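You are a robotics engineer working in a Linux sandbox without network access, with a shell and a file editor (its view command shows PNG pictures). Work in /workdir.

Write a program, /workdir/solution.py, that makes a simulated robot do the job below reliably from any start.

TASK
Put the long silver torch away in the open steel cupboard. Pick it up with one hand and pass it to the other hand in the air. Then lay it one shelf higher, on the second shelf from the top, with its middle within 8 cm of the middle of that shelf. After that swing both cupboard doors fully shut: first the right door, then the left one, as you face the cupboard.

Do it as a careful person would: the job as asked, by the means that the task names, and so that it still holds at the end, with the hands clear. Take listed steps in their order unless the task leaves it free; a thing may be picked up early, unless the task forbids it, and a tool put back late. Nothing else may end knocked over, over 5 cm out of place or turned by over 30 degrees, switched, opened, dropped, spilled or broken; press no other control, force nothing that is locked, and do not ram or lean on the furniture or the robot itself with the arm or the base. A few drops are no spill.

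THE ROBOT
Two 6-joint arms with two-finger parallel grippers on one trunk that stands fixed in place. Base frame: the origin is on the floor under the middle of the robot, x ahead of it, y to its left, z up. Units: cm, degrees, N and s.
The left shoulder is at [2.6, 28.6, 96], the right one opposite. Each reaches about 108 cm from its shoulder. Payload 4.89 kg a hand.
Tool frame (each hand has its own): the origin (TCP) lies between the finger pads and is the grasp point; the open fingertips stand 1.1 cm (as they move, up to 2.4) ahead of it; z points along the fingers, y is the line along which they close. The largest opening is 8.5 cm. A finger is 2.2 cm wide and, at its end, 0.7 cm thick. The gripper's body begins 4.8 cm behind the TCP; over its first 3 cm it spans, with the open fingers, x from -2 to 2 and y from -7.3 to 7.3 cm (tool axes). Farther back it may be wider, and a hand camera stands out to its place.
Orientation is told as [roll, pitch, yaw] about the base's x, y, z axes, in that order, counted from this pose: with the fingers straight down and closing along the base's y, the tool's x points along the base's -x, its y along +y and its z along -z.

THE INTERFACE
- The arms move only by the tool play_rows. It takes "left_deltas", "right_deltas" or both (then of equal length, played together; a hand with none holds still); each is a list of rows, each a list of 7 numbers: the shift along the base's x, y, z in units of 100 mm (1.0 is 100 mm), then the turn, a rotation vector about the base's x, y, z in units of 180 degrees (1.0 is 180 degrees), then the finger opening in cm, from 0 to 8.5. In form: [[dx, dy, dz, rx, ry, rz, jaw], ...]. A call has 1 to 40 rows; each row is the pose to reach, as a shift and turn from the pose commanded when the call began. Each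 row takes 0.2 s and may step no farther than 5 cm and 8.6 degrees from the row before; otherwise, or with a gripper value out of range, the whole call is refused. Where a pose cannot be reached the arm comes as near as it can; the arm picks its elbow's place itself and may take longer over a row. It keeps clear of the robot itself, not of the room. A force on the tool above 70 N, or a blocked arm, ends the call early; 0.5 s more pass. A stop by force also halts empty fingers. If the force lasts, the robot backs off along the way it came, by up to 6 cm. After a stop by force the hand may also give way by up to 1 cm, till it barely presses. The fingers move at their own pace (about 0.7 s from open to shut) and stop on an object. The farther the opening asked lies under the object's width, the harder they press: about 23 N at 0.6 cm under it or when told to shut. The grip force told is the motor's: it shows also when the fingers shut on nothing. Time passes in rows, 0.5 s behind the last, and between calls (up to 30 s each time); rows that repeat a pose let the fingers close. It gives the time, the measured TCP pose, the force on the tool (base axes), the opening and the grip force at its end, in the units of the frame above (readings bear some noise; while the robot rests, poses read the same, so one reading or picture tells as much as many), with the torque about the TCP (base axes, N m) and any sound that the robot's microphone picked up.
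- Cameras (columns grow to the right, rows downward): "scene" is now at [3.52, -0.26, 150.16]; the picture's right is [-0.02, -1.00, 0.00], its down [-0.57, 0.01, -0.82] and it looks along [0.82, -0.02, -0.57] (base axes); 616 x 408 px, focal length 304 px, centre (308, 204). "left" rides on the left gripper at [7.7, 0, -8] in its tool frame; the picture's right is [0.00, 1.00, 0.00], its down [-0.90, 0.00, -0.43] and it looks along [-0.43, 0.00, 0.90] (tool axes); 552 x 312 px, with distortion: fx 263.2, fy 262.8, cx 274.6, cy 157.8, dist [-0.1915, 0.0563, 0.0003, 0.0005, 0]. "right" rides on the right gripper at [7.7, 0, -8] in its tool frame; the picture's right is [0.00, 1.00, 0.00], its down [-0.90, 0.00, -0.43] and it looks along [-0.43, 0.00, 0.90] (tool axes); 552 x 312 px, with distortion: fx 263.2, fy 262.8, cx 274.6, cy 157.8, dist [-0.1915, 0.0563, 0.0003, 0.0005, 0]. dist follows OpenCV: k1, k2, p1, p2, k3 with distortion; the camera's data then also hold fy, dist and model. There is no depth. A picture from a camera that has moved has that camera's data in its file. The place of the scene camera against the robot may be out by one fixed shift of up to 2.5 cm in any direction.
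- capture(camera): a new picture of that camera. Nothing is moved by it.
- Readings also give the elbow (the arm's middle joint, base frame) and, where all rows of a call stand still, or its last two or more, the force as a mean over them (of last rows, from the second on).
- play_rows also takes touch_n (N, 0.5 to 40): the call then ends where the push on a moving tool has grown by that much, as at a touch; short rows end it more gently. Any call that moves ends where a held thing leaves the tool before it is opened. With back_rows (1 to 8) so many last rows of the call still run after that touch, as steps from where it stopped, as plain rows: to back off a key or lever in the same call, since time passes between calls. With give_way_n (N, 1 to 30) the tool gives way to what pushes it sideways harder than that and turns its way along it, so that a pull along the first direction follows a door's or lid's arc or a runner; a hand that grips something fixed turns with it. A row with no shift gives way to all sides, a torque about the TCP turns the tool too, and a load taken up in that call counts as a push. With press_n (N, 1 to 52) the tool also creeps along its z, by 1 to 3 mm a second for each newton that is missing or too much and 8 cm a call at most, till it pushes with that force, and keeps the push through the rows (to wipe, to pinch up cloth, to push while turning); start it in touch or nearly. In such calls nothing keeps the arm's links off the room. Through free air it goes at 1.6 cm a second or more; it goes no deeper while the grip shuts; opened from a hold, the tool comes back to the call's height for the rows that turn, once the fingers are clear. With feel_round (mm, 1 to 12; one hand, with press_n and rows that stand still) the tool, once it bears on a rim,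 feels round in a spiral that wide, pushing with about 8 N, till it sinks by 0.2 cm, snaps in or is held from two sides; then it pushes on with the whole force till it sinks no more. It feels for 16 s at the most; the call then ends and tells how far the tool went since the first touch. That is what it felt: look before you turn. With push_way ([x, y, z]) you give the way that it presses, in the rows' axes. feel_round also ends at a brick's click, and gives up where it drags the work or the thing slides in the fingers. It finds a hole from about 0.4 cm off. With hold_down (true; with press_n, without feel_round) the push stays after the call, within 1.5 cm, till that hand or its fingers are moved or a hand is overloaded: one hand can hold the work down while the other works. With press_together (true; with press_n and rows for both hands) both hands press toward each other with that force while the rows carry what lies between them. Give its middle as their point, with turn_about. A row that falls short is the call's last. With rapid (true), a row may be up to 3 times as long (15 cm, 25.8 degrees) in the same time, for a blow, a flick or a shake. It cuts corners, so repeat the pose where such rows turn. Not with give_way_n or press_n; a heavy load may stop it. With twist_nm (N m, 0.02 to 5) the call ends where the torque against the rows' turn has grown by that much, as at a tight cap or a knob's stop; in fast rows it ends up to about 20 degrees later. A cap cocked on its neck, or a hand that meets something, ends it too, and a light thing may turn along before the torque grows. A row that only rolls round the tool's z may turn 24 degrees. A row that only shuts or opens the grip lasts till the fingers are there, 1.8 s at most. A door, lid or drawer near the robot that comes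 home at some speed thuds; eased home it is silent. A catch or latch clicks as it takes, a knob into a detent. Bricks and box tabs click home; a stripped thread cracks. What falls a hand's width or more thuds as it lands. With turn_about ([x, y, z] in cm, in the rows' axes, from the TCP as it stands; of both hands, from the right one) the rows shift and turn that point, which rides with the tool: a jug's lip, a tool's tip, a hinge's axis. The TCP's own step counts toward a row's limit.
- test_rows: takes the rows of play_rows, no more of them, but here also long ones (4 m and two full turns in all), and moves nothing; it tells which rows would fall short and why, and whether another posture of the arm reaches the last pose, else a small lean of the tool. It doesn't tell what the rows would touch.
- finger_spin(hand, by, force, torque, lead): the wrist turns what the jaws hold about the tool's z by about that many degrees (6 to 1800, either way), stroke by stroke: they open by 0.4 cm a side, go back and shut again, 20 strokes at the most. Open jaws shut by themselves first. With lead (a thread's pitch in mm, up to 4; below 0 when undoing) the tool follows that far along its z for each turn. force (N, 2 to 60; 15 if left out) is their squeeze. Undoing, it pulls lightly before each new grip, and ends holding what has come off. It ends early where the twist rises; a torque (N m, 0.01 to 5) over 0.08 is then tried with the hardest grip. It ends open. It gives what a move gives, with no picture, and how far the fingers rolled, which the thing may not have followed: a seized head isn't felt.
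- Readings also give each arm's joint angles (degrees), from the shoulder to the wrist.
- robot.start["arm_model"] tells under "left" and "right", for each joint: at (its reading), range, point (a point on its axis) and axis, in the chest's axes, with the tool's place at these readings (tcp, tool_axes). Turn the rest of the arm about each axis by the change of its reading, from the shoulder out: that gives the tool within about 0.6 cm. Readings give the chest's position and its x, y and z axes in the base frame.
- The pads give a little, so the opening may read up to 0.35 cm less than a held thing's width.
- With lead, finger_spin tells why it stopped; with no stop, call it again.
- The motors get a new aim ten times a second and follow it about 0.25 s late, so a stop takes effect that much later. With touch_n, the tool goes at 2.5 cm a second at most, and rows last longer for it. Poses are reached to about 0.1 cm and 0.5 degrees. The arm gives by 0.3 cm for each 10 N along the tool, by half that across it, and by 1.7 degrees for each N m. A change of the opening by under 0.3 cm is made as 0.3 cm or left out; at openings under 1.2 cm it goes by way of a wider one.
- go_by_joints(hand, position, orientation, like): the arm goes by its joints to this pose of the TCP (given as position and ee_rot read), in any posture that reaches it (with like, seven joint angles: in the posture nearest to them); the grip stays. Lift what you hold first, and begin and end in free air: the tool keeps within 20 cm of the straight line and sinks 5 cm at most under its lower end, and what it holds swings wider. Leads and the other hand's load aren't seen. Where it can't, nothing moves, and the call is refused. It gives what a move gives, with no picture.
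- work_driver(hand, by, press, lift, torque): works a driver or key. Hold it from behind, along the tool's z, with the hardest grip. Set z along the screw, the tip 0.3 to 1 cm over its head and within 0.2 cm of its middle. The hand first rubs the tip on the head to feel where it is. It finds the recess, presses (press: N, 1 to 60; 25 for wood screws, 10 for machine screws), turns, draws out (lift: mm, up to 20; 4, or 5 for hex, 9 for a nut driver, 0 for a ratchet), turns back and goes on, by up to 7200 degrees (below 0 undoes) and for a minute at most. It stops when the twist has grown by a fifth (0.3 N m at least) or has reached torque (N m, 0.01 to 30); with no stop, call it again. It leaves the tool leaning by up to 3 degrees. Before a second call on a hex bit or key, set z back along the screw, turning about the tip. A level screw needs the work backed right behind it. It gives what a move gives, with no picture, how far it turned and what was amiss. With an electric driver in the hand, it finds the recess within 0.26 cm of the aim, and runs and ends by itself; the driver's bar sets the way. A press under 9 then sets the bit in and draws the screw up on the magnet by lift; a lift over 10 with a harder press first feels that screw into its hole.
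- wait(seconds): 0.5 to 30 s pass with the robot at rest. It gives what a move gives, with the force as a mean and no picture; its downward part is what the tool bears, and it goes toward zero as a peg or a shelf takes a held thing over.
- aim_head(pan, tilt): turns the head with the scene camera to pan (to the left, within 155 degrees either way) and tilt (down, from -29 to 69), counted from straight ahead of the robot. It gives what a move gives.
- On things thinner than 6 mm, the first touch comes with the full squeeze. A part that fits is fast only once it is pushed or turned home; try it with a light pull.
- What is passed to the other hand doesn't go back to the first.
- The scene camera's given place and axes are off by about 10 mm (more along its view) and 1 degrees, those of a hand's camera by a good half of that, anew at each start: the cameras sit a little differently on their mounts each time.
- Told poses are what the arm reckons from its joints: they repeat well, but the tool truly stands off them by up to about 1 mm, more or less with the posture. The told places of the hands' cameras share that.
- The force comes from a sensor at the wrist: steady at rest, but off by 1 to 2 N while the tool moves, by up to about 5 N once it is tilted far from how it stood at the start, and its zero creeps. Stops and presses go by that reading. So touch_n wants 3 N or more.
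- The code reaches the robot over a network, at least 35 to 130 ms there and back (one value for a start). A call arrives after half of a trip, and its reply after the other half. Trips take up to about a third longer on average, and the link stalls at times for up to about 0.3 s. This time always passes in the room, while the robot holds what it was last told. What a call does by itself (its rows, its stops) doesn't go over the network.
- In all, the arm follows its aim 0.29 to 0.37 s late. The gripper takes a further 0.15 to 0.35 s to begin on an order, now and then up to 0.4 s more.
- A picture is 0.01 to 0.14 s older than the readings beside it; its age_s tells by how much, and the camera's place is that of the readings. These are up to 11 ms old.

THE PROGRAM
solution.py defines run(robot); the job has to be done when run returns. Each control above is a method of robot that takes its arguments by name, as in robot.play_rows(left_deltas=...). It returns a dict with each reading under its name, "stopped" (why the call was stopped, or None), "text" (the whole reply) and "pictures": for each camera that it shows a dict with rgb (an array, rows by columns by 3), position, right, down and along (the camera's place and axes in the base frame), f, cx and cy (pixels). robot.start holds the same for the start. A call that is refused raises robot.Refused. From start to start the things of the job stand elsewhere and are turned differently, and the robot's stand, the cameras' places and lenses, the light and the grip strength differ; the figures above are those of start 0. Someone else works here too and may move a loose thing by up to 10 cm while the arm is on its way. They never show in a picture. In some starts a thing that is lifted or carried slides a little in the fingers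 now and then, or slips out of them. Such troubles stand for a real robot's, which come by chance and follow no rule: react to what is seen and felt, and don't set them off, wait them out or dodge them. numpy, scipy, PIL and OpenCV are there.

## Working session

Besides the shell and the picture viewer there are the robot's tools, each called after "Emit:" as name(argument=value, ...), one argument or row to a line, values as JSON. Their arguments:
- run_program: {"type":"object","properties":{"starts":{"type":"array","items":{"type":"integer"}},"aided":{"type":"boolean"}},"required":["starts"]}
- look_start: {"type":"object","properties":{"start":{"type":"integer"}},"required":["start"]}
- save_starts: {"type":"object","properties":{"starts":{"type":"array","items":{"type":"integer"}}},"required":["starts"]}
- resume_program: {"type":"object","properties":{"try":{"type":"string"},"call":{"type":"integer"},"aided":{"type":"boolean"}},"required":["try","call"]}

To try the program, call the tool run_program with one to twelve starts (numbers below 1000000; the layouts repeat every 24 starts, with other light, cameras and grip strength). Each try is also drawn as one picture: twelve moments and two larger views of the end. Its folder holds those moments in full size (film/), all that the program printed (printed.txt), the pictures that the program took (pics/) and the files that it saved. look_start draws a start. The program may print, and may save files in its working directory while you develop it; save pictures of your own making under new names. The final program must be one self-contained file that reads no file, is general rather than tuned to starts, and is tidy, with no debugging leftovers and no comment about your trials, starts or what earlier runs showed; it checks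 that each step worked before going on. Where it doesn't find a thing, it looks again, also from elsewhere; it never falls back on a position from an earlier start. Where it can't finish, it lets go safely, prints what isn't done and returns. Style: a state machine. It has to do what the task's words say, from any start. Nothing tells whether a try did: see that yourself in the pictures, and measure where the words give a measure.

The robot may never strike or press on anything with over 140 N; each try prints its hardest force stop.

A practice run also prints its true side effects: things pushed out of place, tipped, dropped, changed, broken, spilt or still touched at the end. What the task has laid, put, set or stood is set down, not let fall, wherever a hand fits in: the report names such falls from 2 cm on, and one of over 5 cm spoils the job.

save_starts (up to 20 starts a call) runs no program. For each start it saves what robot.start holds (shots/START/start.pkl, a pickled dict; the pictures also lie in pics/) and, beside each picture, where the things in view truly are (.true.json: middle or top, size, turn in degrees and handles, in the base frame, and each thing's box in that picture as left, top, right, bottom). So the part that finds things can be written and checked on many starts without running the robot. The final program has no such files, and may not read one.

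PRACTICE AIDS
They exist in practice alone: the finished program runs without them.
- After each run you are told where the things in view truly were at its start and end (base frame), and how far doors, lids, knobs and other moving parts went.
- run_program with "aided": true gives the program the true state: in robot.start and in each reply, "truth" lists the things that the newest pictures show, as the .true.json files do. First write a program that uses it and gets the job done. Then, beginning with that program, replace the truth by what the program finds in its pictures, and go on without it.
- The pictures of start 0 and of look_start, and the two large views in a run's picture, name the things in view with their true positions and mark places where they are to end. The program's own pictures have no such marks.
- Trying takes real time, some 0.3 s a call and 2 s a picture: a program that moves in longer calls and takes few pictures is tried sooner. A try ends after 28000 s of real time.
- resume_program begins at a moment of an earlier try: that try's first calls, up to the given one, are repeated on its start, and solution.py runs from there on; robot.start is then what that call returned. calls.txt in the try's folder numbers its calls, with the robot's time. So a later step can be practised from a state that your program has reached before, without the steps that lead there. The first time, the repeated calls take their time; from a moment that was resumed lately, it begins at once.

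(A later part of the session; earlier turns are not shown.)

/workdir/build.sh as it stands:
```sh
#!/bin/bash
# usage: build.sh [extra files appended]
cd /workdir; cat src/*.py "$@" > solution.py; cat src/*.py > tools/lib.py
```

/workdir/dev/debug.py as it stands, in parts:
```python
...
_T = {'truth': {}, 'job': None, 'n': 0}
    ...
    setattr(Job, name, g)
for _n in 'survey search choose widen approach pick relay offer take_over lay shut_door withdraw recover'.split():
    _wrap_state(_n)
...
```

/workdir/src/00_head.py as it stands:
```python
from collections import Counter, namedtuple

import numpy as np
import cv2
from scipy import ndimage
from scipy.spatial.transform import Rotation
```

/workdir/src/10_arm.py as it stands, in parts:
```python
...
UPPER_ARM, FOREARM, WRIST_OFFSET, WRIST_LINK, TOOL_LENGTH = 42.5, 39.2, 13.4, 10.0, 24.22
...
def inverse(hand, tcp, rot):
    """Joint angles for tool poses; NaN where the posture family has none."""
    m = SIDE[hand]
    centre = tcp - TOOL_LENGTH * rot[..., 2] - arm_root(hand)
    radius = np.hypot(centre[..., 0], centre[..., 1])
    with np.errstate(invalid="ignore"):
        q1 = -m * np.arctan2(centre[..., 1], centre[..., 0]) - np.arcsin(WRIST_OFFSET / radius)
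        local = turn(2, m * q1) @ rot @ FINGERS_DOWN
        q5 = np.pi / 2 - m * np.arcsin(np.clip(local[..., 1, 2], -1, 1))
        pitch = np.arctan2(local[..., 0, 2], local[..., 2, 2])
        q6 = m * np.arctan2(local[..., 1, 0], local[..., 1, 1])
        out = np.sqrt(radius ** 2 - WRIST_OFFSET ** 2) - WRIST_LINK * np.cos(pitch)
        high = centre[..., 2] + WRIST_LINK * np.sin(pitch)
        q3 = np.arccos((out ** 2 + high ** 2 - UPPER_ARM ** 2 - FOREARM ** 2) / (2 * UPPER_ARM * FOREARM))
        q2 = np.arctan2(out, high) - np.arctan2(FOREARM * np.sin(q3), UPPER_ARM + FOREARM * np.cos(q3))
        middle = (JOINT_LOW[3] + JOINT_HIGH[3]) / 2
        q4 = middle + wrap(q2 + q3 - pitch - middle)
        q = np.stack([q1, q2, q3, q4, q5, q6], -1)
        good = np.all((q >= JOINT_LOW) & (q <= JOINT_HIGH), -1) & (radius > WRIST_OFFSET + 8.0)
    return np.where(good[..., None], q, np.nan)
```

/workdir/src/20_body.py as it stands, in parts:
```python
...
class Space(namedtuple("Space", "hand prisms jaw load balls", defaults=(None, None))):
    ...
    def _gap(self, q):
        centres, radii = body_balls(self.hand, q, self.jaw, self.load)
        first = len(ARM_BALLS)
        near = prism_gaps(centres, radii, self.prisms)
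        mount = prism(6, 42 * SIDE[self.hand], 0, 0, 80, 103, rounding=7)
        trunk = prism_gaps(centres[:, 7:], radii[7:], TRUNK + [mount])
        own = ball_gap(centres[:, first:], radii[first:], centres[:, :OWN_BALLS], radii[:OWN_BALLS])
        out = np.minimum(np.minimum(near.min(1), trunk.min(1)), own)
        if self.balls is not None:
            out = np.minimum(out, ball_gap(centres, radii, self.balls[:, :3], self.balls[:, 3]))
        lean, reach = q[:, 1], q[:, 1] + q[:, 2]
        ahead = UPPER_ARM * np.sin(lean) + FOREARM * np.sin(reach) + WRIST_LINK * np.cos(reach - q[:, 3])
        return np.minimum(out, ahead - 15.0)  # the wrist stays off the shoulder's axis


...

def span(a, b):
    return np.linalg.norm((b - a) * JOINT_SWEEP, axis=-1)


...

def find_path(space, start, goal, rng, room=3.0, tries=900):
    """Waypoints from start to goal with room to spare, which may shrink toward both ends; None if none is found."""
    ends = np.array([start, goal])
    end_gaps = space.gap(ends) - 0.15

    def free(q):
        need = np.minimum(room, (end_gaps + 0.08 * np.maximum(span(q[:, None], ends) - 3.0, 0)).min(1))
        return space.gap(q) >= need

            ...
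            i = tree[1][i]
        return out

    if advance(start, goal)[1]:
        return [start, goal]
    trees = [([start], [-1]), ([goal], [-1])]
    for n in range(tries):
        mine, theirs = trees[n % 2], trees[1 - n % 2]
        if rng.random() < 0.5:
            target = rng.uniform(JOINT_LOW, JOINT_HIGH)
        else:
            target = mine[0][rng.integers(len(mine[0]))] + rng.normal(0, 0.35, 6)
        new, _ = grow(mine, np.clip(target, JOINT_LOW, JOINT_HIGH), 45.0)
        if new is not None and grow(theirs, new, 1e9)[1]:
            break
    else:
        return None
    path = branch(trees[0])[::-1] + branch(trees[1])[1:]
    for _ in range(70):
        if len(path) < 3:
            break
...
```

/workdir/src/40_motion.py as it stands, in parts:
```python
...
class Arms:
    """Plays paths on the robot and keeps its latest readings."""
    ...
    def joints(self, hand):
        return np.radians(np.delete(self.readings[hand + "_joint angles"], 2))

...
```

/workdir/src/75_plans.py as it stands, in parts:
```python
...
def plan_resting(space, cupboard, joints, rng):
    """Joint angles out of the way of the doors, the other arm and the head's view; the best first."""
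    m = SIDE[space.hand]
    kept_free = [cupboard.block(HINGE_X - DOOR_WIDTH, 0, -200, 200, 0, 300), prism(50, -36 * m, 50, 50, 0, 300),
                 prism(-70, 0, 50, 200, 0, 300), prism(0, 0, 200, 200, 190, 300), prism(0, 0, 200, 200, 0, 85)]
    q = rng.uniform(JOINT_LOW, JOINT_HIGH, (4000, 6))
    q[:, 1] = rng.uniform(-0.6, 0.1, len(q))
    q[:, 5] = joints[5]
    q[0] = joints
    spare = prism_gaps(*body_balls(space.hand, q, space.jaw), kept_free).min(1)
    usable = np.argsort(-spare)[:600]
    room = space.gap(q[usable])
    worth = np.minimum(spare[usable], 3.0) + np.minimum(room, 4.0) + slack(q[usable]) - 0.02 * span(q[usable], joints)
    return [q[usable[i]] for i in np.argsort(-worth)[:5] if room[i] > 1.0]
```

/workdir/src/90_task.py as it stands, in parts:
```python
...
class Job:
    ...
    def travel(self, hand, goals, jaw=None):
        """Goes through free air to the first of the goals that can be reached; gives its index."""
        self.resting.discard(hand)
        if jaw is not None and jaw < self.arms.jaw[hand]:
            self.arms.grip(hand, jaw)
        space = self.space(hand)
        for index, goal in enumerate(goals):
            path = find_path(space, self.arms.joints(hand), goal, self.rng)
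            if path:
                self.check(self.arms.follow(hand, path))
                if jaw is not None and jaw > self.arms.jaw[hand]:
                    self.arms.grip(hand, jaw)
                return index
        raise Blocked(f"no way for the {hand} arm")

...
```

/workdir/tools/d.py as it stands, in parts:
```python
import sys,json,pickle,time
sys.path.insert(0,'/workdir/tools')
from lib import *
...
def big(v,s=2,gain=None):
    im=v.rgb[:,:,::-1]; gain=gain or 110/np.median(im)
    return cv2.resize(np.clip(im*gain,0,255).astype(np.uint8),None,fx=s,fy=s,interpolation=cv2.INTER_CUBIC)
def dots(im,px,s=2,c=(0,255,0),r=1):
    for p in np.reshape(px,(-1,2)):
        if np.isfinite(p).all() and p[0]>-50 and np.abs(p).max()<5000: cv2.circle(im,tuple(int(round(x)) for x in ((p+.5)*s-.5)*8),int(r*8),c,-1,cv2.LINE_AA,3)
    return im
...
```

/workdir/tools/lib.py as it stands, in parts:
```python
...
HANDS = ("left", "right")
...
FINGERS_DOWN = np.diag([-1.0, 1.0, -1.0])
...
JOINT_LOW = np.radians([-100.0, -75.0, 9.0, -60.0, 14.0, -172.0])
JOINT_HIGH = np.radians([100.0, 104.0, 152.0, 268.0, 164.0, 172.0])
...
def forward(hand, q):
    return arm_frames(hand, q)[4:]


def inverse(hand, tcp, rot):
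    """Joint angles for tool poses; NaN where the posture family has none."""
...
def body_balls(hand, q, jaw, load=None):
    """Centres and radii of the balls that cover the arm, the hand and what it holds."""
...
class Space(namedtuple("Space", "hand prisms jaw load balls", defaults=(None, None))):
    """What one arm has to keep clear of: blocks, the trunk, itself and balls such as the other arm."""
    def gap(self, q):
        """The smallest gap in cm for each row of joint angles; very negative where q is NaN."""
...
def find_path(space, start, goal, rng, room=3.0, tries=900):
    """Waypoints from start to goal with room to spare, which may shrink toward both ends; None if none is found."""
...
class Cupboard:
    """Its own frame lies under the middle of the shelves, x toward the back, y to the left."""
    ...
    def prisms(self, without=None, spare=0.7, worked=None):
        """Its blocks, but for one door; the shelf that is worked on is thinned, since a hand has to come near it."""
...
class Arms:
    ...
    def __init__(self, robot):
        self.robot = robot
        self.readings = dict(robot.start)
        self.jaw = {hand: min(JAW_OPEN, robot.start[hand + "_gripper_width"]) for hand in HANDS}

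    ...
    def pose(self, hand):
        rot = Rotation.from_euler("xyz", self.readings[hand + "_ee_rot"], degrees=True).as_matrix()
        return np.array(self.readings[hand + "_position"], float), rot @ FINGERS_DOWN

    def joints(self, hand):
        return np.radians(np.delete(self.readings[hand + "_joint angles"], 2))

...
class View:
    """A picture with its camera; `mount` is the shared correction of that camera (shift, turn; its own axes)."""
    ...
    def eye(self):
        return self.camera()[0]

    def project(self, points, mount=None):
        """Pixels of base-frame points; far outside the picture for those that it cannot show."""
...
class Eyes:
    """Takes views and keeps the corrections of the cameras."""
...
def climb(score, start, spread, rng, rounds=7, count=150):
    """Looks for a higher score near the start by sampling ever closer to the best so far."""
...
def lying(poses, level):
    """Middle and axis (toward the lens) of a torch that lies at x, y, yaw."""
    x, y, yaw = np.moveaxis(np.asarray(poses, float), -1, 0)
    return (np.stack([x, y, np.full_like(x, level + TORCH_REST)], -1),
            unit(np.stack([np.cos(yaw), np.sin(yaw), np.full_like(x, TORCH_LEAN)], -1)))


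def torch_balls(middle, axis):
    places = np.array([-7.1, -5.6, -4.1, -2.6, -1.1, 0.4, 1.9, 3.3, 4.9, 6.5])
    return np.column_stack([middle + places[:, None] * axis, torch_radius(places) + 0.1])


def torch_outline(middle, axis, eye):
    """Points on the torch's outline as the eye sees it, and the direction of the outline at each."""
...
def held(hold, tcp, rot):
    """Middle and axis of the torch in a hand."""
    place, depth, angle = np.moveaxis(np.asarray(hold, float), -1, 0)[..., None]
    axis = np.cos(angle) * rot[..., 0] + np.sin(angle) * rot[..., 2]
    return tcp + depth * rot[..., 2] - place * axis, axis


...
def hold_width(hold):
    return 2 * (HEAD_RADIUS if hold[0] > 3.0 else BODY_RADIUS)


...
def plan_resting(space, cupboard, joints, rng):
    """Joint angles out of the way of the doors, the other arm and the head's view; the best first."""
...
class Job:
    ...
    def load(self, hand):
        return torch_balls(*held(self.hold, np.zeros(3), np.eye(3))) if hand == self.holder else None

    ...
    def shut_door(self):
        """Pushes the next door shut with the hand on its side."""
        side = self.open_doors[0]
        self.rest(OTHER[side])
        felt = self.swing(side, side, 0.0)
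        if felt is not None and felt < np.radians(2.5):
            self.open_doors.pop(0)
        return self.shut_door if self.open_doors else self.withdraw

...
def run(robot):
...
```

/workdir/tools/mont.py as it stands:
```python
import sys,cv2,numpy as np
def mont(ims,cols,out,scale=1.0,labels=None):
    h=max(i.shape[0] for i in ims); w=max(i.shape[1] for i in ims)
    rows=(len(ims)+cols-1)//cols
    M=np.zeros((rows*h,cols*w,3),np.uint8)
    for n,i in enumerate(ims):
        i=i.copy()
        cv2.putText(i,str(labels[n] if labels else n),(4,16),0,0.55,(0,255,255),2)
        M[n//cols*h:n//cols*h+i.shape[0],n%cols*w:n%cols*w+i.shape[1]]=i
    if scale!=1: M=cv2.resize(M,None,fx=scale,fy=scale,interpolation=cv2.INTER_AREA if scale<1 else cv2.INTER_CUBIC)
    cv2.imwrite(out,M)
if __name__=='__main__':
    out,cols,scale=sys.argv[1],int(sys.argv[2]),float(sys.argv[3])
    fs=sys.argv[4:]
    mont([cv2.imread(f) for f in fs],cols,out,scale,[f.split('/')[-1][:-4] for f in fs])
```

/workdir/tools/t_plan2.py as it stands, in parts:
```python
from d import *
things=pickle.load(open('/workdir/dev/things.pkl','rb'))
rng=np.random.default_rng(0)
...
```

```bash
cd /workdir && ls runs/008_start0 runs/008_start0/pics | tr '\n' ' '; tail -5 runs/008_start0/calls.txt | cut -c1-400; cat >> tools/d.py <<'E'
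def unslim(v):
    if isinstance(v,tuple) and len(v)==2 and isinstance(v[0],str):
        if v[0]=='View':
            o=View.__new__(View); o.__dict__.update(v[1]); o.rgb=o.rgb.astype(np.float32); o.light=np.log(o.rgb.mean(2)+12.0); return o
        o=Cupboard.__new__(Cupboard); o.__dict__.update(v[1]); return o
    if isinstance(v,list): return [unslim(x) for x in v]
    return v
def dump(p): return unslim(pickle.load(open(p,'rb')))
E
cat > tools/show_fit.py <<'E'
from d import *
ims=[]
for p in sys.argv[1:]:
    a,out,true=dump(p)
    views=a[0] if isinstance(a[0],list) else [a[0]]
    for v in views:
        im=big(v,1.4 if v.name!='scene' else 1.07)
        if 'hold' in p:
            dots(im,v.project(torch_outline(*held(out[0],a[1],a[2]),v.eye)[0]),im.shape[1]/v.size[0],(0,0,255),1.3)
        else:
            s=im.shape[1]/v.size[0]
            dots(im,v.project(torch_outline(*lying(out[0],a[2]),v.eye)[0]),s,(0,0,255),1.3)
            if true: dots(im,v.project(torch_outline(*lying([*true[0][:2],np.radians(true[1])],a[2]),v.eye)[0]),s,(0,255,0),1.3)
        cv2.putText(im,p.split('runs/')[-1],(5,15),0,0.5,(0,255,255),1)
        ims.append(im)
mont(ims,2,'/tmp/m.png')
E
cd tools; python show_fit.py ../runs/008_start0/0[1-6]*.pkl
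```

```text
runs/008_start0: 01_find_torch.pkl 02_refind_torch.pkl 03_refind_torch.pkl 04_find_torch.pkl 05_refind_torch.pkl 06_find_torch.pkl 07_refind_torch.pkl 08_find_torch.pkl 09_refind_torch.pkl calls.txt film film.png pics printed.txt solution.py  runs/008_start0/pics: 000_left.json 000_left.png 000_right.json 000_right.png 000_scene.json 000_scene.png 005_scene.json 005_scene.png 009_left.json 009_left.png 015_left.json 015_left.png 023_right.json 023_right.png 027_right.json 027_right.png 034_left.json 034_left.png 039_left.json 039_left.png 045_left.json 045_left.png 050_left.json 050_left.png 055_left.json 055_left.png 45 208.8 s play_rows
46 219.5 s play_rows
47 221.9 s play_rows
48 223.8 s play_rows
49 226.3 s play_rows
```

View /tmp/m.png

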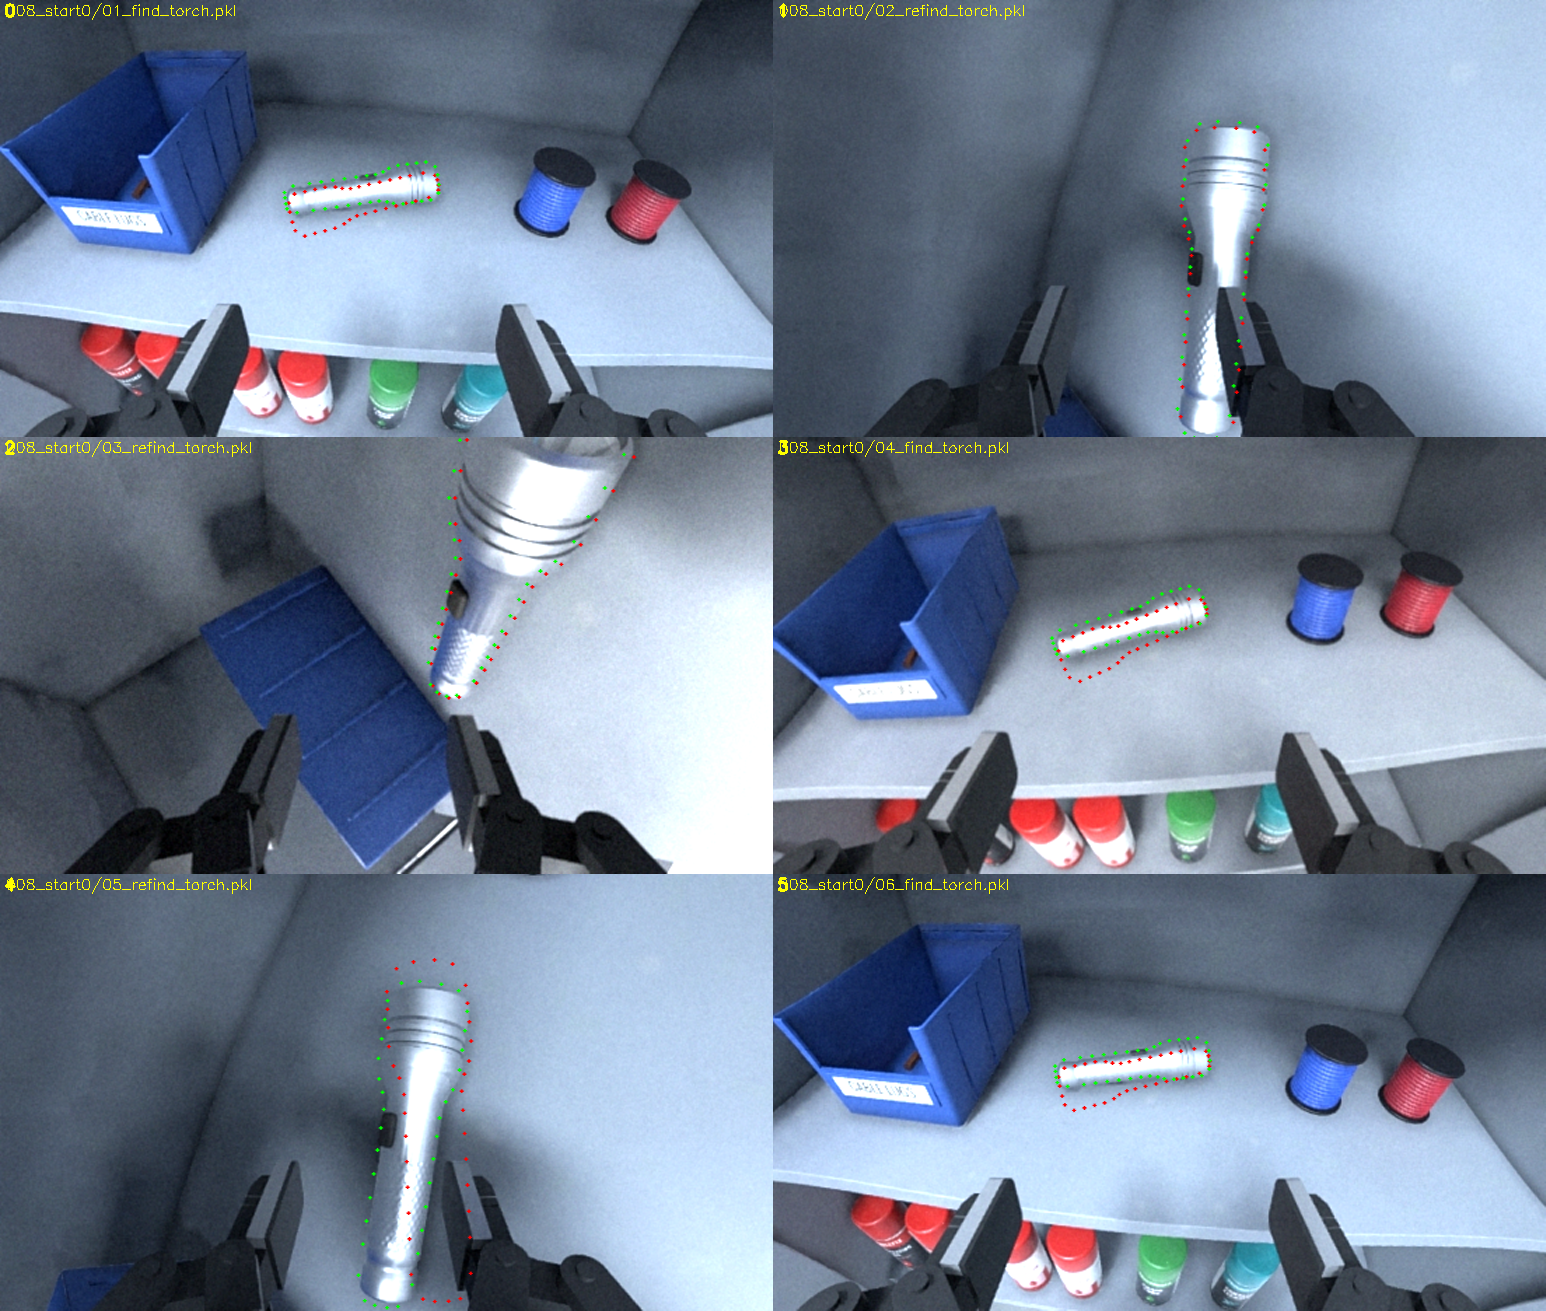

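```bash
cd /workdir && cat >> dev/debug.py <<'E'
_play = Arms.play
def _play2(self, hand, tcps, rots, jaw=None, **o):
    try:
        out = _play(self, hand, tcps, rots, jaw, **o)
    except Exception:
        print('      REFUSED at', self.pose(hand)[0], np.degrees(self.joints(hand)), 'first', tcps[0], np.degrees(inverse(hand, tcps[0], rots[0]))); raise
    t, r = self.pose(hand)
    e, a = np.linalg.norm(t - tcps[-1]), np.degrees(Rotation.from_matrix(r @ rots[-1].T).magnitude())
    dq = np.degrees(np.abs(self.joints(hand) - inverse(hand, t, r)).max())
    if not out and (e > 0.4 or a > 1.2 or not dq < 3): print(f'      OFF {hand} {e:.2f} cm {a:.1f} deg dq {dq:.1f} q', np.degrees(self.joints(hand)), 'want', np.degrees(inverse(hand, tcps[-1], rots[-1])), self.readings['text'].split('\n')[-1][:150])
    return out
Arms.play = _play2
E
cat > dev/cheat.py <<'E'

# ---- dev-only: the truth in place of the fits
def _cheat(name):
    f = globals()[name]
    def g(*a, **k):
        t = _T['truth'].get('torch')
        out = f(*a, **k)
        if name == 'find_hold':
            exp = np.array(a[3], float)
            if t:
                err = np.linalg.norm(held(exp, a[1], a[2])[0] - t['centre'])
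                if err > 0.8: print('      SHIFT', round(err, 2), 'tool frame', (np.array(t['centre']) - a[1]) @ a[2], 'expected', held(exp, np.zeros(3), np.eye(3))[0]); return out
            return exp, 1.0
        level = a[2]
        if not t or abs(t['centre'][2] - level) > 5: return out[0], ([0.0] if name == 'find_torch' else 0.0)
        pose = np.array([*t['centre'][:2], np.radians(t['yaw'])])
        return pose, ([1.0] if name == 'find_torch' else 1.0)
    globals()[name] = g
for _n in ('find_torch', 'refind_torch', 'find_hold'): _cheat(_n)
E
./build.sh dev/debug.py dev/cheat.py
```

```text
(no output)
```

Emit:
run_program(
  starts=[0,5],
  aided=true,
)

```text
start 0: the program ran to its end; ended at 172 s after 45 calls; force stops 0; side effects: none; picture: runs/009_start0/film.png
truly, at the start (base frame, cm): torch middle [95.4, 2.5, 78.1], turned -75.0 degrees; second supply cupboard shelf top [98.5, 0.0, 110.6], turned -90.0 degrees; right supply cupboard door middle [53.8, -45.2, 92.0], turned to 100.0 degrees (shut 0.0, open 105.0); left supply cupboard door middle [53.8, 45.2, 92.0], turned to 100.0 degrees (shut 0.0, open 105.0); masking tape middle [85.4, 22.1, 116.8], turned -78.0 degrees; masking tape middle [85.4, 22.1, 114.3], turned -78.0 degrees; masking tape middle [85.4, 22.1, 111.8], turned -78.0 degrees
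truly, at the end (base frame, cm): torch middle [98.7, 0.7, 112.7], turned 6.0 degrees; second supply cupboard shelf top [98.5, 0.0, 110.6], turned -90.0 degrees; right supply cupboard door middle [53.8, -45.2, 92.0], turned to 100.0 degrees (shut 0.0, open 105.0); left supply cupboard door middle [53.8, 45.2, 92.0], turned to 100.0 degrees (shut 0.0, open 105.0)
truly, parts that move: right supply cupboard door turns from 0 (shut) to 105 (open) degrees: 100 at the start, 100 to 100 on the way, 100 at the end; left supply cupboard door turns from 0 (shut) to 105 (open) degrees: 100 at the start, 100 to 100 on the way, 100 at the end
[0] survey hand=None holder=None
   cupboard 98.53 0.31 [ 0.03 99.99 99.68] 5
[16] search hand=None holder=None
   find_torch (array([94.1 ,  1.59]), np.float64(119.7), array([0.45])) | true ([95.4, 2.5, 78.1], -75.0, 0, [75.8, 80.3])
   cupboard 98.49 0.12 [-0.01 99.81 99.38] [[-1, 26], [-3, -19], [-3, -32], [-14, 22], [-14, 36]]
[26] choose hand=None holder=None
   reach right 16.3 [-1.88  1.99 -0.59] offer
[26] approach hand=right holder=None
Trying again: no way for the left arm
[26] approach hand=right holder=None
   refind_torch (array([95.  ,  2.95]), np.float64(-75.5), 0.25) | true ([95.4, 2.5, 78.1], -75.0, 0, [75.8, 80.3])
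[74] pick hand=right holder=None
[83] offer hand=right holder=right
   find_hold [-1.88  1.99 -0.59] -> [ 5.15  1.6  -0.67] m 0.64 mid [ 44.73  13.63 105.61] yaw 15 el -46 | true ([49.4, 15.2, 100.8], 27.0, 85, [93.0, 108.6])
   passing [-5.15  1.65  0.77] [ 49.16  13.52 101.16]
[107] take_over hand=right holder=right
   find_hold [-5.15  1.65  0.77] -> [-5.19  1.81  0.77] m 0.98 mid [ 49.18  15.47 100.5 ] yaw 22 el -46 | true ([49.4, 15.2, 100.7], 27.0, 85, [92.9, 108.5])
[122] lay hand=left holder=left
   find_hold [-5.15  1.65  0.77] -> [-5.4   1.92  0.81] m 0.40 mid [ 92.68  -0.35 119.68] yaw 2 el 1 | true ([92.3, -0.5, 120.4], 4.0, 44, [117.1, 123.7])
      stopped: stopped in row 12 (left hand): the force on the tool changed by as much as was asked; the commanded pose now l | t 155.4 [[1.8, 1.3, 1.9], [3.7, -1.3, -1.6]]
   refind_torch (array([98.56,  0.52]), np.float64(4.9), 0.37) | true ([98.7, 0.7, 112.7], 6.0, 36, [109.6, 115.9])
[160] shut_door hand=left holder=None
Trying again: no way for the right arm
[172] shut_door hand=left holder=None
Trying again: no way for the right arm
[172] shut_door hand=left holder=None
Trying again: no way for the right arm
[172] shut_door hand=left holder=None
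Trying again: no way for the right arm
[172] shut_door hand=left holder=None
Trying again: no way for the right arm
[172] shut_door hand=left holder=None
Trying again: no way for the right arm
[172] shut_door hand=left holder=None
Trying again: no way for the right arm
[172] shut_door hand=left holder=None
Trying again: no way for the right arm
Not done: the step 'shut_door' keeps failing

start 5: the program ran to its end; ended at 145 s after 47 calls; force stops 0; side effects: none; picture: runs/009_start5/film.png
truly, at the start (base frame, cm): torch middle [84.4, 0.7, 78.0], turned 14.0 degrees; second supply cupboard shelf top [98.5, 5.0, 110.6], turned -90.0 degrees; right supply cupboard door middle [53.8, -40.2, 92.0], turned to 100.0 degrees (shut 0.0, open 105.0); left supply cupboard door middle [53.8, 50.2, 92.0], turned to 100.0 degrees (shut 0.0, open 105.0)
truly, at the end (base frame, cm): torch middle [98.7, 4.8, 112.7], turned -163.0 degrees; right supply cupboard door middle [53.8, -40.2, 92.0], turned to 100.0 degrees (shut 0.0, open 105.0); left supply cupboard door middle [53.8, 50.2, 92.0], turned to 100.0 degrees (shut 0.0, open 105.0)
truly, parts that move: right supply cupboard door turns from 0 (shut) to 105 (open) degrees: 100 at the start, 100 to 100 on the way, 100 at the end; left supply cupboard door turns from 0 (shut) to 105 (open) degrees: 100 at the start, 100 to 100 on the way, 100 at the end
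[0] survey hand=None holder=None
   cupboard 98.5 5.18 [ -0.09  99.69 100.37] 5
[17] search hand=None holder=None
   find_torch (array([84.18,  0.68]), np.float64(13.0), array([0.3])) | true ([84.4, 0.7, 78.0], 14.0, 0, [75.8, 80.3])
   cupboard 98.58 4.96 [ -0.17  99.46 100.61] [[-1, 27], [-17, -20], [-18, -32], [-14, 36], [-14, 22]]
[28] choose hand=None holder=None
   reach right 18.8 [-2.3   1.28  2.66] offer
[28] approach hand=right holder=None
   refind_torch (array([84.62,  0.68]), np.float64(14.2), 0.63) | true ([84.4, 0.7, 78.0], 14.0, 0, [75.8, 80.3])
[57] pick hand=right holder=None
[68] offer hand=right holder=right
   find_hold [-2.3   1.28  2.66] -> [-2.47  1.34  2.67] m 0.69 mid [ 68.5   23.69 110.61] yaw 2 el 71 | true ([68.3, 23.5, 110.5], 10.0, 75, [101.6, 119.4])
   passing [ 5.64  1.44 -0.93] [ 66.85  22.67 107.95]
[84] take_over hand=right holder=right
   find_hold [ 5.64  1.44 -0.93] -> [ 5.66  1.39 -0.94] m 1.21 mid [ 68.52  23.71 110.45] yaw 4 el 70 | true ([68.3, 23.5, 110.5], 10.0, 75, [101.5, 119.4])
[99] lay hand=left holder=left
   find_hold [ 5.64  1.44 -0.93] -> [-1.53  2.91 -1.01] m 0.17 mid [ 87.8    2.15 119.65] yaw -166 el 7 | true ([93.6, 4.0, 120.3], -163.0, 52, [117.0, 123.6])
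      stopped: stopped in row 12 (left hand): the force on the tool changed by as much as was asked; the commanded pose now l | t 129.4 [[-2.3, 1.1, 1.5], [0.2, 1.1, 0.7]]
   refind_torch (array([99.53,  4.85]), np.float64(-165.1), 0.33) | true ([98.7, 4.8, 112.7], -163.0, 36, [109.6, 115.9])
[134] shut_door hand=left holder=None
Trying again: no way for the right arm
[145] shut_door hand=left holder=None
Trying again: no way for the right arm
[145] shut_door hand=left holder=None
Trying again: no way for the right arm
[145] shut_door hand=left holder=None
Trying again: no way for the right arm
[145] shut_door hand=left holder=None
Trying again: no way for the right arm
[145] shut_door hand=left holder=None
Trying again: no way for the right arm
[145] shut_door hand=left holder=None
Trying again: no way for the right arm
[145] shut_door hand=left holder=None
Trying again: no way for the right arm
Not done: the step 'shut_door' keeps failing
```

```bash
cd /workdir && cat > tools/fake.py <<'E'
"""kinematic stand-in: checks the planners on all layouts, with perfect perception"""
import sys,pickle,json,time
sys.path.insert(0,'/workdir/tools')
import lib
from lib import *
np.set_printoptions(precision=1,suppress=True,linewidth=200)
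THINGS=pickle.load(open('/workdir/dev/things.pkl','rb'))
class Robot:
    class Refused(Exception): pass
    def __init__(s,n,shift=None):
        s.start=pickle.load(open(f'/workdir/shots/{n}/start.pkl','rb')); s.r={k:v for k,v in s.start.items() if k!='pictures'}
        tr={t['name']:t for t in json.load(open(f'/workdir/shots/{n}/pics/000_scene.true.json'))['things']}
        top=tr['second supply cupboard shelf']['top']; s.cup=Cupboard(top[0],top[1],0,{h:np.radians(100) for h in HANDS})
        s.pose=np.array([*tr['torch']['centre'][:2],np.radians(tr['torch']['yaw'])]); s.things=THINGS[n]; s.job=None; s.t=0
    def reply(s,stopped=None): return dict(s.r,stopped=stopped,text='',clock=s.t)
    def wait(s,**k): return s.reply()
    def aim_head(s,**k): return s.reply()
    def play_rows(s,touch_n=None,**k):
        (key,rows),=k.items(); h=key.split('_')[0]; rows=np.array(rows)
        if not np.isfinite(rows).all(): raise s.Refused('nan')
        tcp=np.array(s.r[h+'_position']); rot=Rotation.from_euler('xyz',s.r[h+'_ee_rot'],degrees=True).as_matrix()@FINGERS_DOWN
        T=np.vstack([tcp,tcp+rows[:,:3]*10]); R=np.concatenate([rot[None],Rotation.from_rotvec(rows[:,3:6]*np.pi).as_matrix()@rot])
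        if np.linalg.norm(np.diff(T,axis=0),axis=1).max()>5 or Rotation.from_matrix(R[1:]@R[:-1].swapaxes(1,2)).magnitude().max()>np.radians(8.6): raise s.Refused('step')
        stopped=None; last=len(T)-1
        if touch_n and touch_n>=15: last-=8; stopped='touch'
        elif touch_n and s.job.holder==h: last-=5; stopped='touch'
        q=inverse(h,T[:last+1],R[:last+1])
        if not np.isfinite(q[1:]).all(): print('      OUT OF FAMILY',h,np.degrees(q[0]))
        qq=q[np.isfinite(q[:,0])][-1]
        s.t+=0.2*len(rows)+0.6
        s.r[h+'_position']=T[last]; s.r[h+'_ee_rot']=Rotation.from_matrix(R[last]@FINGERS_DOWN).as_euler('xyz',degrees=True); s.r[h+'_joint angles']=np.insert(np.degrees(qq),2,0)
        jaw=rows[-1,6]; j=s.job
        if jaw==0 and not j.laid:
            if j.holder==h: jaw=hold_width(j.hold)
            elif j.holder: jaw=hold_width(j.passing.hold)
            elif j.reach and j.hand==h and np.linalg.norm(T[last]-j.reach.at[0])<1: jaw=hold_width(j.reach.hold)
        s.r[h+'_gripper_width']=jaw
        return s.reply(stopped)
def trial(n,seed=0,verbose=False,prep=None):
    r=Robot(n)
    if prep: prep(r)
    lib.Eyes.take=lambda s,name:type('V',(),{'name':name})(); lib.Eyes.view=lambda s,name,p:type('V',(),{'name':name})()
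    lib.find_fingers=lambda *a:1.0; lib.fit_cupboard=lambda *a:1.0; lib.locate_cupboard=lambda *a:r.cup; lib.find_things=lambda *a:list(r.things)
    lib.find_torch=lambda v,c,level,*a:(r.pose,[1.0]); 
    def refind(v,c,l,t,pose,rng): r.pose=pose; return pose,1.0
    lib.refind_torch=refind; lib.find_hold=lambda v,t,ro,e,rng:(np.array(e),1.0)
    log=[]
    class J(Job):
        def __init__(s,robot):
            super().__init__(robot); r.job=s; s.rng=np.random.default_rng(seed)
    for name in 'survey search choose widen approach pick relay offer take_over lay shut_door withdraw recover'.split():
        def mk(name):
            def f(s):
                log.append(name+(':'+s.hand[0] if name in('pick','lay') else '')); t0=time.time()
                try: return getattr(Job0,name)(s)
                except Blocked:
                    print('   blocked in',name,[np.degrees(s.arms.joints(h)) for h in HANDS]); raise
                finally:
                    if verbose: print('  ',name,round(time.time()-t0,1))
            f.__name__=name; return f
        setattr(J,name,mk(name))
    lib.Job=J; t0=time.time()
    lib.run(r); lib.Job=Job0
    print(n,seed,'OK' if log[-1]=='withdraw' else 'FAIL',f'cpu {time.time()-t0:.0f} sim {r.t:.0f}',' '.join(log[2:]),flush=True)
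    return r
Job0=lib.Job
if __name__=='__main__':
    for n in sys.argv[2:]: trial(int(n),int(sys.argv[1]),len(sys.argv)==3)
E
./build.sh; cd tools; python fake.py 0 0
```

```text
   survey 0.4
   search 0.7
   choose 4.8
   approach 1.4
   pick 0.0
   offer 1.9
   take_over 0.0
   blocked in lay [array([  9.7,   0.2, 134.5, 223.2,  43. , 144.3]), array([ 19.7,  -1.5,  77.1,  88.2,  88.8, -73.2])]
   lay 16.6
Trying again: no way for the left arm
   blocked in lay [array([  9.7,   0.2, 134.5, 223.2,  43. , 144.3]), array([ 19.7,  -1.5,  77.1,  88.2,  88.8, -73.2])]
   lay 11.6
Trying again: no way for the left arm
   blocked in lay [array([  9.7,   0.2, 134.5, 223.2,  43. , 144.3]), array([ 19.7,  -1.5,  77.1,  88.2,  88.8, -73.2])]
   lay 11.8
Trying again: no way for the left arm
   blocked in lay [array([  9.7,   0.2, 134.5, 223.2,  43. , 144.3]), array([ 19.7,  -1.5,  77.1,  88.2,  88.8, -73.2])]
   lay 11.6
Trying again: no way for the left arm
   blocked in lay [array([  9.7,   0.2, 134.5, 223.2,  43. , 144.3]), array([ 19.7,  -1.5,  77.1,  88.2,  88.8, -73.2])]
   lay 11.1
Trying again: no way for the left arm
   blocked in lay [array([  9.7,   0.2, 134.5, 223.2,  43. , 144.3]), array([ 19.7,  -1.5,  77.1,  88.2,  88.8, -73.2])]
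   lay 11.3
Trying again: no way for the left arm
   blocked in lay [array([  9.7,   0.2, 134.5, 223.2,  43. , 144.3]), array([ 19.7,  -1.5,  77.1,  88.2,  88.8, -73.2])]
   lay 12.0
Trying again: no way for the left arm
   blocked in lay [array([  9.7,   0.2, 134.5, 223.2,  43. , 144.3]), array([ 19.7,  -1.5,  77.1,  88.2,  88.8, -73.2])]
   lay 11.3
Trying again: no way for the left arm
Not done: the step 'lay' keeps failing
0 0 FAIL cpu 106 sim 68 choose approach pick:l offer take_over lay:r lay:r lay:r lay:r lay:r lay:r lay:r lay:r
```

```bash
cd /workdir/tools && cat > t_dbg.py <<'E'
from fake import *
r=Robot(0); rng=np.random.default_rng(0)
ql,qr=np.radians([[  9.7,   0.2, 134.5, 223.2,  43. , 144.3],[ 19.7,  -1.5,  77.1,  88.2,  88.8, -73.2]])
print(forward('left',ql),forward('right',qr))
balls=np.column_stack(body_balls('right',qr,3.0,torch_balls(*held([-5,1.6,.8],np.zeros(3),np.eye(3)))))
sp=Space('left',r.cup.prisms()+r.things,6.2,None,balls)
print(sp.gap(ql), sp._replace(balls=None).gap(ql))
goals=plan_resting(sp,r.cup,ql,rng)
for g in goals:
    t=time.time(); p=find_path(sp,ql,g,rng); print(np.degrees(g),sp.gap(g),p and len(p),time.time()-t)
Q=rng.uniform(JOINT_LOW,JOINT_HIGH,(5000,6)); G=sp.gap(Q); print([(x,(G>x).mean()) for x in (0,1,2,2.5,3,3.5,4)])
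for j in range(6):
    qq=np.tile(ql,(21,1)); qq[:,j]+=np.linspace(-1,1,21); print(j,sp.gap(qq))
E
python t_dbg.py
```

```text
(array([ 44.9,   3.8, 120.5]), array([[-0.5, -0.7,  0.5],
       [-0.3, -0.4, -0.8],
       [ 0.8, -0.6, -0. ]])) (array([ 50.2, -11.4, 126.8]), array([[ 0.1, -1. ,  0.2],
       [-1. , -0. ,  0.1],
       [-0.1, -0.2, -1. ]]))
4.544268035888672 4.544268035888672
[-80.3 -10.8 105.8 250.6 115.8 144.3] 5.616374083684911 None 2.2114481925964355
[-82.7  -3.8 140.1 234.8 131.6 144.3] 6.107252406122332 None 2.1879327297210693
[-83.3  -1.6 141.2 199.2 130.3 144.3] 8.540345764160156 None 2.2733867168426514
[-83.  -20.2 114.2 200.9 102.3 144.3] 6.544607589757263 None 2.2085373401641846
[-82.6  -6.9 140.1 187.5 140.1 144.3] 10.551608848571778 None 2.4009175300598145
[(0, np.float64(0.2746)), (1, np.float64(0.2374)), (2, np.float64(0.209)), (2.5, np.float64(0.192)), (3, np.float64(0.1754)), (3.5, np.float64(0.1634)), (4, np.float64(0.1472))]
0 [-2.2 -3.7 -5.2 -5.  -3.6 -4.5 -4.3 -3.7 -1.   1.8  4.5  7.3 10.1 11.2 11.9 12.8 11.3  9.2  4.8  0.4 -4. ]
1 [-20.7 -16.9 -13.2  -9.4  -5.7  -2.1   1.3   4.6   4.6   4.6   4.5   4.5   4.5   4.5   4.5   4.5   4.5   4.5   4.5   4.5   4.5]
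2 [  4.5   4.5   4.5   4.5   4.5   4.5   4.5   4.5   4.5   4.5   4.5   4.6   5.3   6.5   3.   -0.5  -3.9  -7.7  -8.3 -11.1 -14.4]
3 [4.5 4.5 4.5 4.5 4.5 4.5 4.5 4.5 4.5 4.5 4.5 4.5 4.5 4.5 4.5 4.5 4.5 4.5 4.5 4.5 4.5]
4 [4.5 4.5 4.5 4.5 4.5 4.5 4.5 4.5 4.5 4.5 4.5 4.5 4.5 4.5 4.5 4.5 4.5 4.5 4.5 4.5 4.5]
5 [4.5 4.5 4.5 4.5 4.5 4.5 4.5 4.5 4.5 4.5 4.5 4.5 4.5 4.5 4.5 4.5 4.5 4.5 4.5 4.5 4.5]
```

```bash
cd /workdir && python - <<'E'
p='/workdir/src/10_arm.py'; s=open(p).read()
s=s.replace('(radius > WRIST_OFFSET + 8.0)','(radius > WRIST_OFFSET + 1.2)')
open(p,'w').write(s)
p='/workdir/src/20_body.py'; s=open(p).read()
s=s.replace('return np.minimum(out, ahead - 15.0)','return np.minimum(out, ahead - 6.0)')
open(p,'w').write(s)
p='/workdir/src/75_plans.py'; s=open(p).read()
s=s.replace('''    q[:, 1] = rng.uniform(-0.6, 0.1, len(q))
''','''    q[:, :2] = rng.uniform([-0.4, -0.7], [0.6, 0.0], (len(q), 2))
''')
open(p,'w').write(s)
E
./build.sh; cd tools; export OMP_NUM_THREADS=1; (python fake.py 0 0 2 4 6 8 10 12 14 16 18 20 22 > /tmp/a.txt 2>&1 & timeout 560 python fake.py 0 1 3 5 7 9 11 13 15 17 19 21 23 > /tmp/b.txt 2>&1; cat /tmp/a.txt /tmp/b.txt | cut -c1-250)
```

```text
0 0 OK cpu 15 sim 177 choose approach pick:l offer take_over lay:r shut_door shut_door withdraw
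2 0 OK cpu 16 sim 182 choose approach pick:l offer take_over lay:r shut_door shut_door withdraw
4 0 OK cpu 19 sim 234 choose widen choose approach pick:l relay choose approach pick:r offer take_over lay:l shut_door shut_door withdraw
6 0 OK cpu 10 sim 173 choose approach pick:l offer take_over lay:r shut_door shut_door withdraw
8 0 OK cpu 13 sim 174 choose approach pick:r offer take_over lay:l shut_door shut_door withdraw
10 0 OK cpu 20 sim 188 choose approach pick:l offer take_over lay:r shut_door shut_door withdraw
12 0 OK cpu 20 sim 173 choose approach pick:r offer take_over lay:l shut_door shut_door withdraw
14 0 OK cpu 11 sim 194 choose approach pick:r offer take_over lay:l shut_door shut_door withdraw
16 0 OK cpu 15 sim 193 choose approach pick:l offer take_over lay:r shut_door shut_door withdraw
18 0 OK cpu 11 sim 167 choose approach pick:l offer take_over lay:r shut_door shut_door withdraw
20 0 OK cpu 23 sim 225 choose widen choose approach pick:l relay choose approach pick:r offer take_over lay:l shut_door shut_door withdraw
22 0 OK cpu 21 sim 242 choose widen choose approach pick:l relay choose approach pick:r offer take_over lay:l shut_door shut_door withdraw
1 0 OK cpu 13 sim 172 choose approach pick:r offer take_over lay:l shut_door shut_door withdraw
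3 0 OK cpu 12 sim 165 choose approach pick:r offer take_over lay:l shut_door shut_door withdraw
5 0 OK cpu 10 sim 171 choose approach pick:r offer take_over lay:l shut_door shut_door withdraw
   blocked in shut_door [array([ 23.6,  -5. ,  29.6, -47.5,  78.7,  48.3]), array([ -2.8, -18.9,  41.9,  33.4,  99.8, -19.9])]
Trying again: no way for the right arm
   blocked in shut_door [array([ 23.6,  -5. ,  29.6, -47.5,  78.7,  48.3]), array([ -2.8, -18.9,  41.9,  33.4,  99.8, -19.9])]
Trying again: no way for the right arm
   blocked in shut_door [array([ 23.6,  -5. ,  29.6, -47.5,  78.7,  48.3]), array([ -2.8, -18.9,  41.9,  33.4,  99.8, -19.9])]
Trying again: no way for the right arm
   blocked in shut_door [array([ 23.6,  -5. ,  29.6, -47.5,  78.7,  48.3]), array([ -2.8, -18.9,  41.9,  33.4,  99.8, -19.9])]
Trying again: no way for the right arm
   blocked in shut_door [array([ 23.6,  -5. ,  29.6, -47.5,  78.7,  48.3]), array([ -2.8, -18.9,  41.9,  33.4,  99.8, -19.9])]
Trying again: no way for the right arm
   blocked in shut_door [array([ 23.6,  -5. ,  29.6, -47.5,  78.7,  48.3]), array([ -2.8, -18.9,  41.9,  33.4,  99.8, -19.9])]
Trying again: no way for the right arm
   blocked in shut_door [array([ 23.6,  -5. ,  29.6, -47.5,  78.7,  48.3]), array([ -2.8, -18.9,  41.9,  33.4,  99.8, -19.9])]
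Trying again: no way for the right arm
   blocked in shut_door [array([ 23.6,  -5. ,  29.6, -47.5,  78.7,  48.3]), array([ -2.8, -18.9,  41.9,  33.4,  99.8, -19.9])]
Trying again: no way for the right arm
Not done: the step 'shut_door' keeps failing
7 0 FAIL cpu 83 sim 82 choose approach pick:r offer take_over lay:l shut_door shut_door shut_door shut_door shut_door shut_door shut_door shut_door
9 0 OK cpu 16 sim 173 choose approach pick:r offer take_over lay:l shut_door shut_door withdraw
11 0 OK cpu 11 sim 184 choose approach pick:r offer take_over lay:l shut_door shut_door withdraw
13 0 OK cpu 12 sim 195 choose approach pick:l offer take_over lay:r shut_door shut_door withdraw
15 0 OK cpu 17 sim 172 choose approach pick:r offer take_over lay:l shut_door shut_door withdraw
17 0 OK cpu 11 sim 167 choose approach pick:r offer take_over lay:l shut_door shut_door withdraw
19 0 OK cpu 9 sim 177 choose approach pick:l offer take_over lay:r shut_door shut_door withdraw
21 0 OK cpu 11 sim 188 choose approach pick:r offer take_over lay:l shut_door shut_door withdraw
23 0 OK cpu 12 sim 187 choose approach pick:r offer take_over lay:l shut_door shut_door withdraw
```

```bash
cd /workdir && python - <<'E'
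p='/workdir/src/20_body.py'; s=open(p).read()
s=s.replace('return np.minimum(out, ahead - 6.0)','return np.minimum(out, 3.0 * (ahead - 7.0))')
open(p,'w').write(s)
E
./build.sh; cd tools; cat > t_dbg.py <<'E'
from fake import *
rng=np.random.default_rng(0)
sps=[Space(h,Robot(n).cup.prisms(),8.5) for n,h in ((7,'right'),(7,'left'),(20,'right'))]
def score(P):
    out=[]
    for p in P:
        q=np.tile(np.r_[0,p[:3],np.pi/2,p[3]],(24,1)); q[:,0]=np.linspace(-1.4,0.5,24)
        out.append(min(sp.gap(q).min() for sp in sps[:2]))
    return np.array(out)
for st in ([-.4,.96,-.5,0],[-.45,.9,.45,0],[-.45,.9,-.9,1.5],[-.2,.6,-.5,0]):
    b,t=climb(score,st,[.05,.05,.2,.5],rng,6,60); print(np.degrees(b),t)
for p in np.radians([[-23,55,-30,0],[-20,56,-53,0],[-22,55,-40,0],[-24,56,-30,0]]): print(np.degrees(p),score([p]))
E
python t_dbg.py
```

```text
[-24.9  49.3   7.7  93.3] 2.477744007110596
[-26.2  51.5  28.4 -39.6] 2.6724014282226562
[-25.6  55.2 -18.1 -16.7] 2.1732129096984867
[-12.   22.5  -5.4 -16.7] 2.4813741683959964
[-23.  55. -30.   0.] [0.7]
[-20.  56. -53.   0.] [1.5]
[-22.  55. -40.   0.] [1.4]
[-24.  56. -30.   0.] [0.7]
```

```bash
cd /workdir && python - <<'E'
p='/workdir/src/20_body.py'; s=open(p).read()
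s=s.replace('''        if rng.random() < 0.5:
            target = rng.uniform(JOINT_LOW, JOINT_HIGH)
        else:
            target = mine[0][rng.integers(len(mine[0]))] + rng.normal(0, 0.35, 6)
''','''        target, kind = rng.uniform(JOINT_LOW, JOINT_HIGH), rng.random()
        if kind < 0.2:
            target[1:] = TUCKED
        elif kind < 0.65:
            target = mine[0][rng.integers(len(mine[0]))] + rng.normal(0, 0.35, 6)
''')
s=s.replace('''

def span(a, b):''','''TUCKED = np.radians([-26.0, 51.5, 28.0, 90.0, -40.0])  # so folded, the arm turns past the edge of an open door


def span(a, b):''',1)
s=s.replace('def find_path(space, start, goal, rng, room=3.0, tries=900):','def find_path(space, start, goal, rng, room, tries=700):')
open(p,'w').write(s)
p='/workdir/src/90_task.py'; s=open(p).read()
s=s.replace('''        for index, goal in enumerate(goals):
            path = find_path(space, self.arms.joints(hand), goal, self.rng)
''','''        for room, index in product((3.0, 2.0, 1.3), range(len(goals))):
            path = find_path(space, self.arms.joints(hand), goals[index], self.rng, room)
''')
open(p,'w').write(s)
p='/workdir/src/00_head.py'; s=open(p).read()
s=s.replace('namedtuple\n','namedtuple\nfrom itertools import product\n')
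open(p,'w').write(s)
E
grep -n -B2 -A3 '^TUCKED' src/20_body.py; ./build.sh; cd tools; export OMP_NUM_THREADS=1; for s in 0 1 2; do python fake.py $s 7 20; done; cd ..; ./build.sh dev/debug.py dev/cheat.py
```

```text
105-
106-JOINT_SWEEP = np.array([90.0, 90.0, 60.0, 30.0, 28.0, 11.0])  # cm that a radian of each joint may move things
107:TUCKED = np.radians([-26.0, 51.5, 28.0, 90.0, -40.0])  # so folded, the arm turns past the edge of an open door
108-
109-
110-def span(a, b):
7 0 OK cpu 22 sim 163 choose approach pick:r offer take_over lay:l shut_door shut_door withdraw
20 0 OK cpu 20 sim 230 choose widen choose approach pick:l relay choose approach pick:r offer take_over lay:l shut_door shut_door withdraw
7 1 OK cpu 22 sim 160 choose approach pick:r offer take_over lay:l shut_door shut_door withdraw
20 1 OK cpu 22 sim 234 choose widen choose approach pick:l relay choose approach pick:r offer take_over lay:l shut_door shut_door withdraw
7 2 OK cpu 25 sim 162 choose approach pick:r offer take_over lay:l shut_door shut_door withdraw
20 2 OK cpu 31 sim 247 choose widen choose approach pick:l relay choose approach pick:r offer take_over lay:l shut_door shut_door withdraw
```

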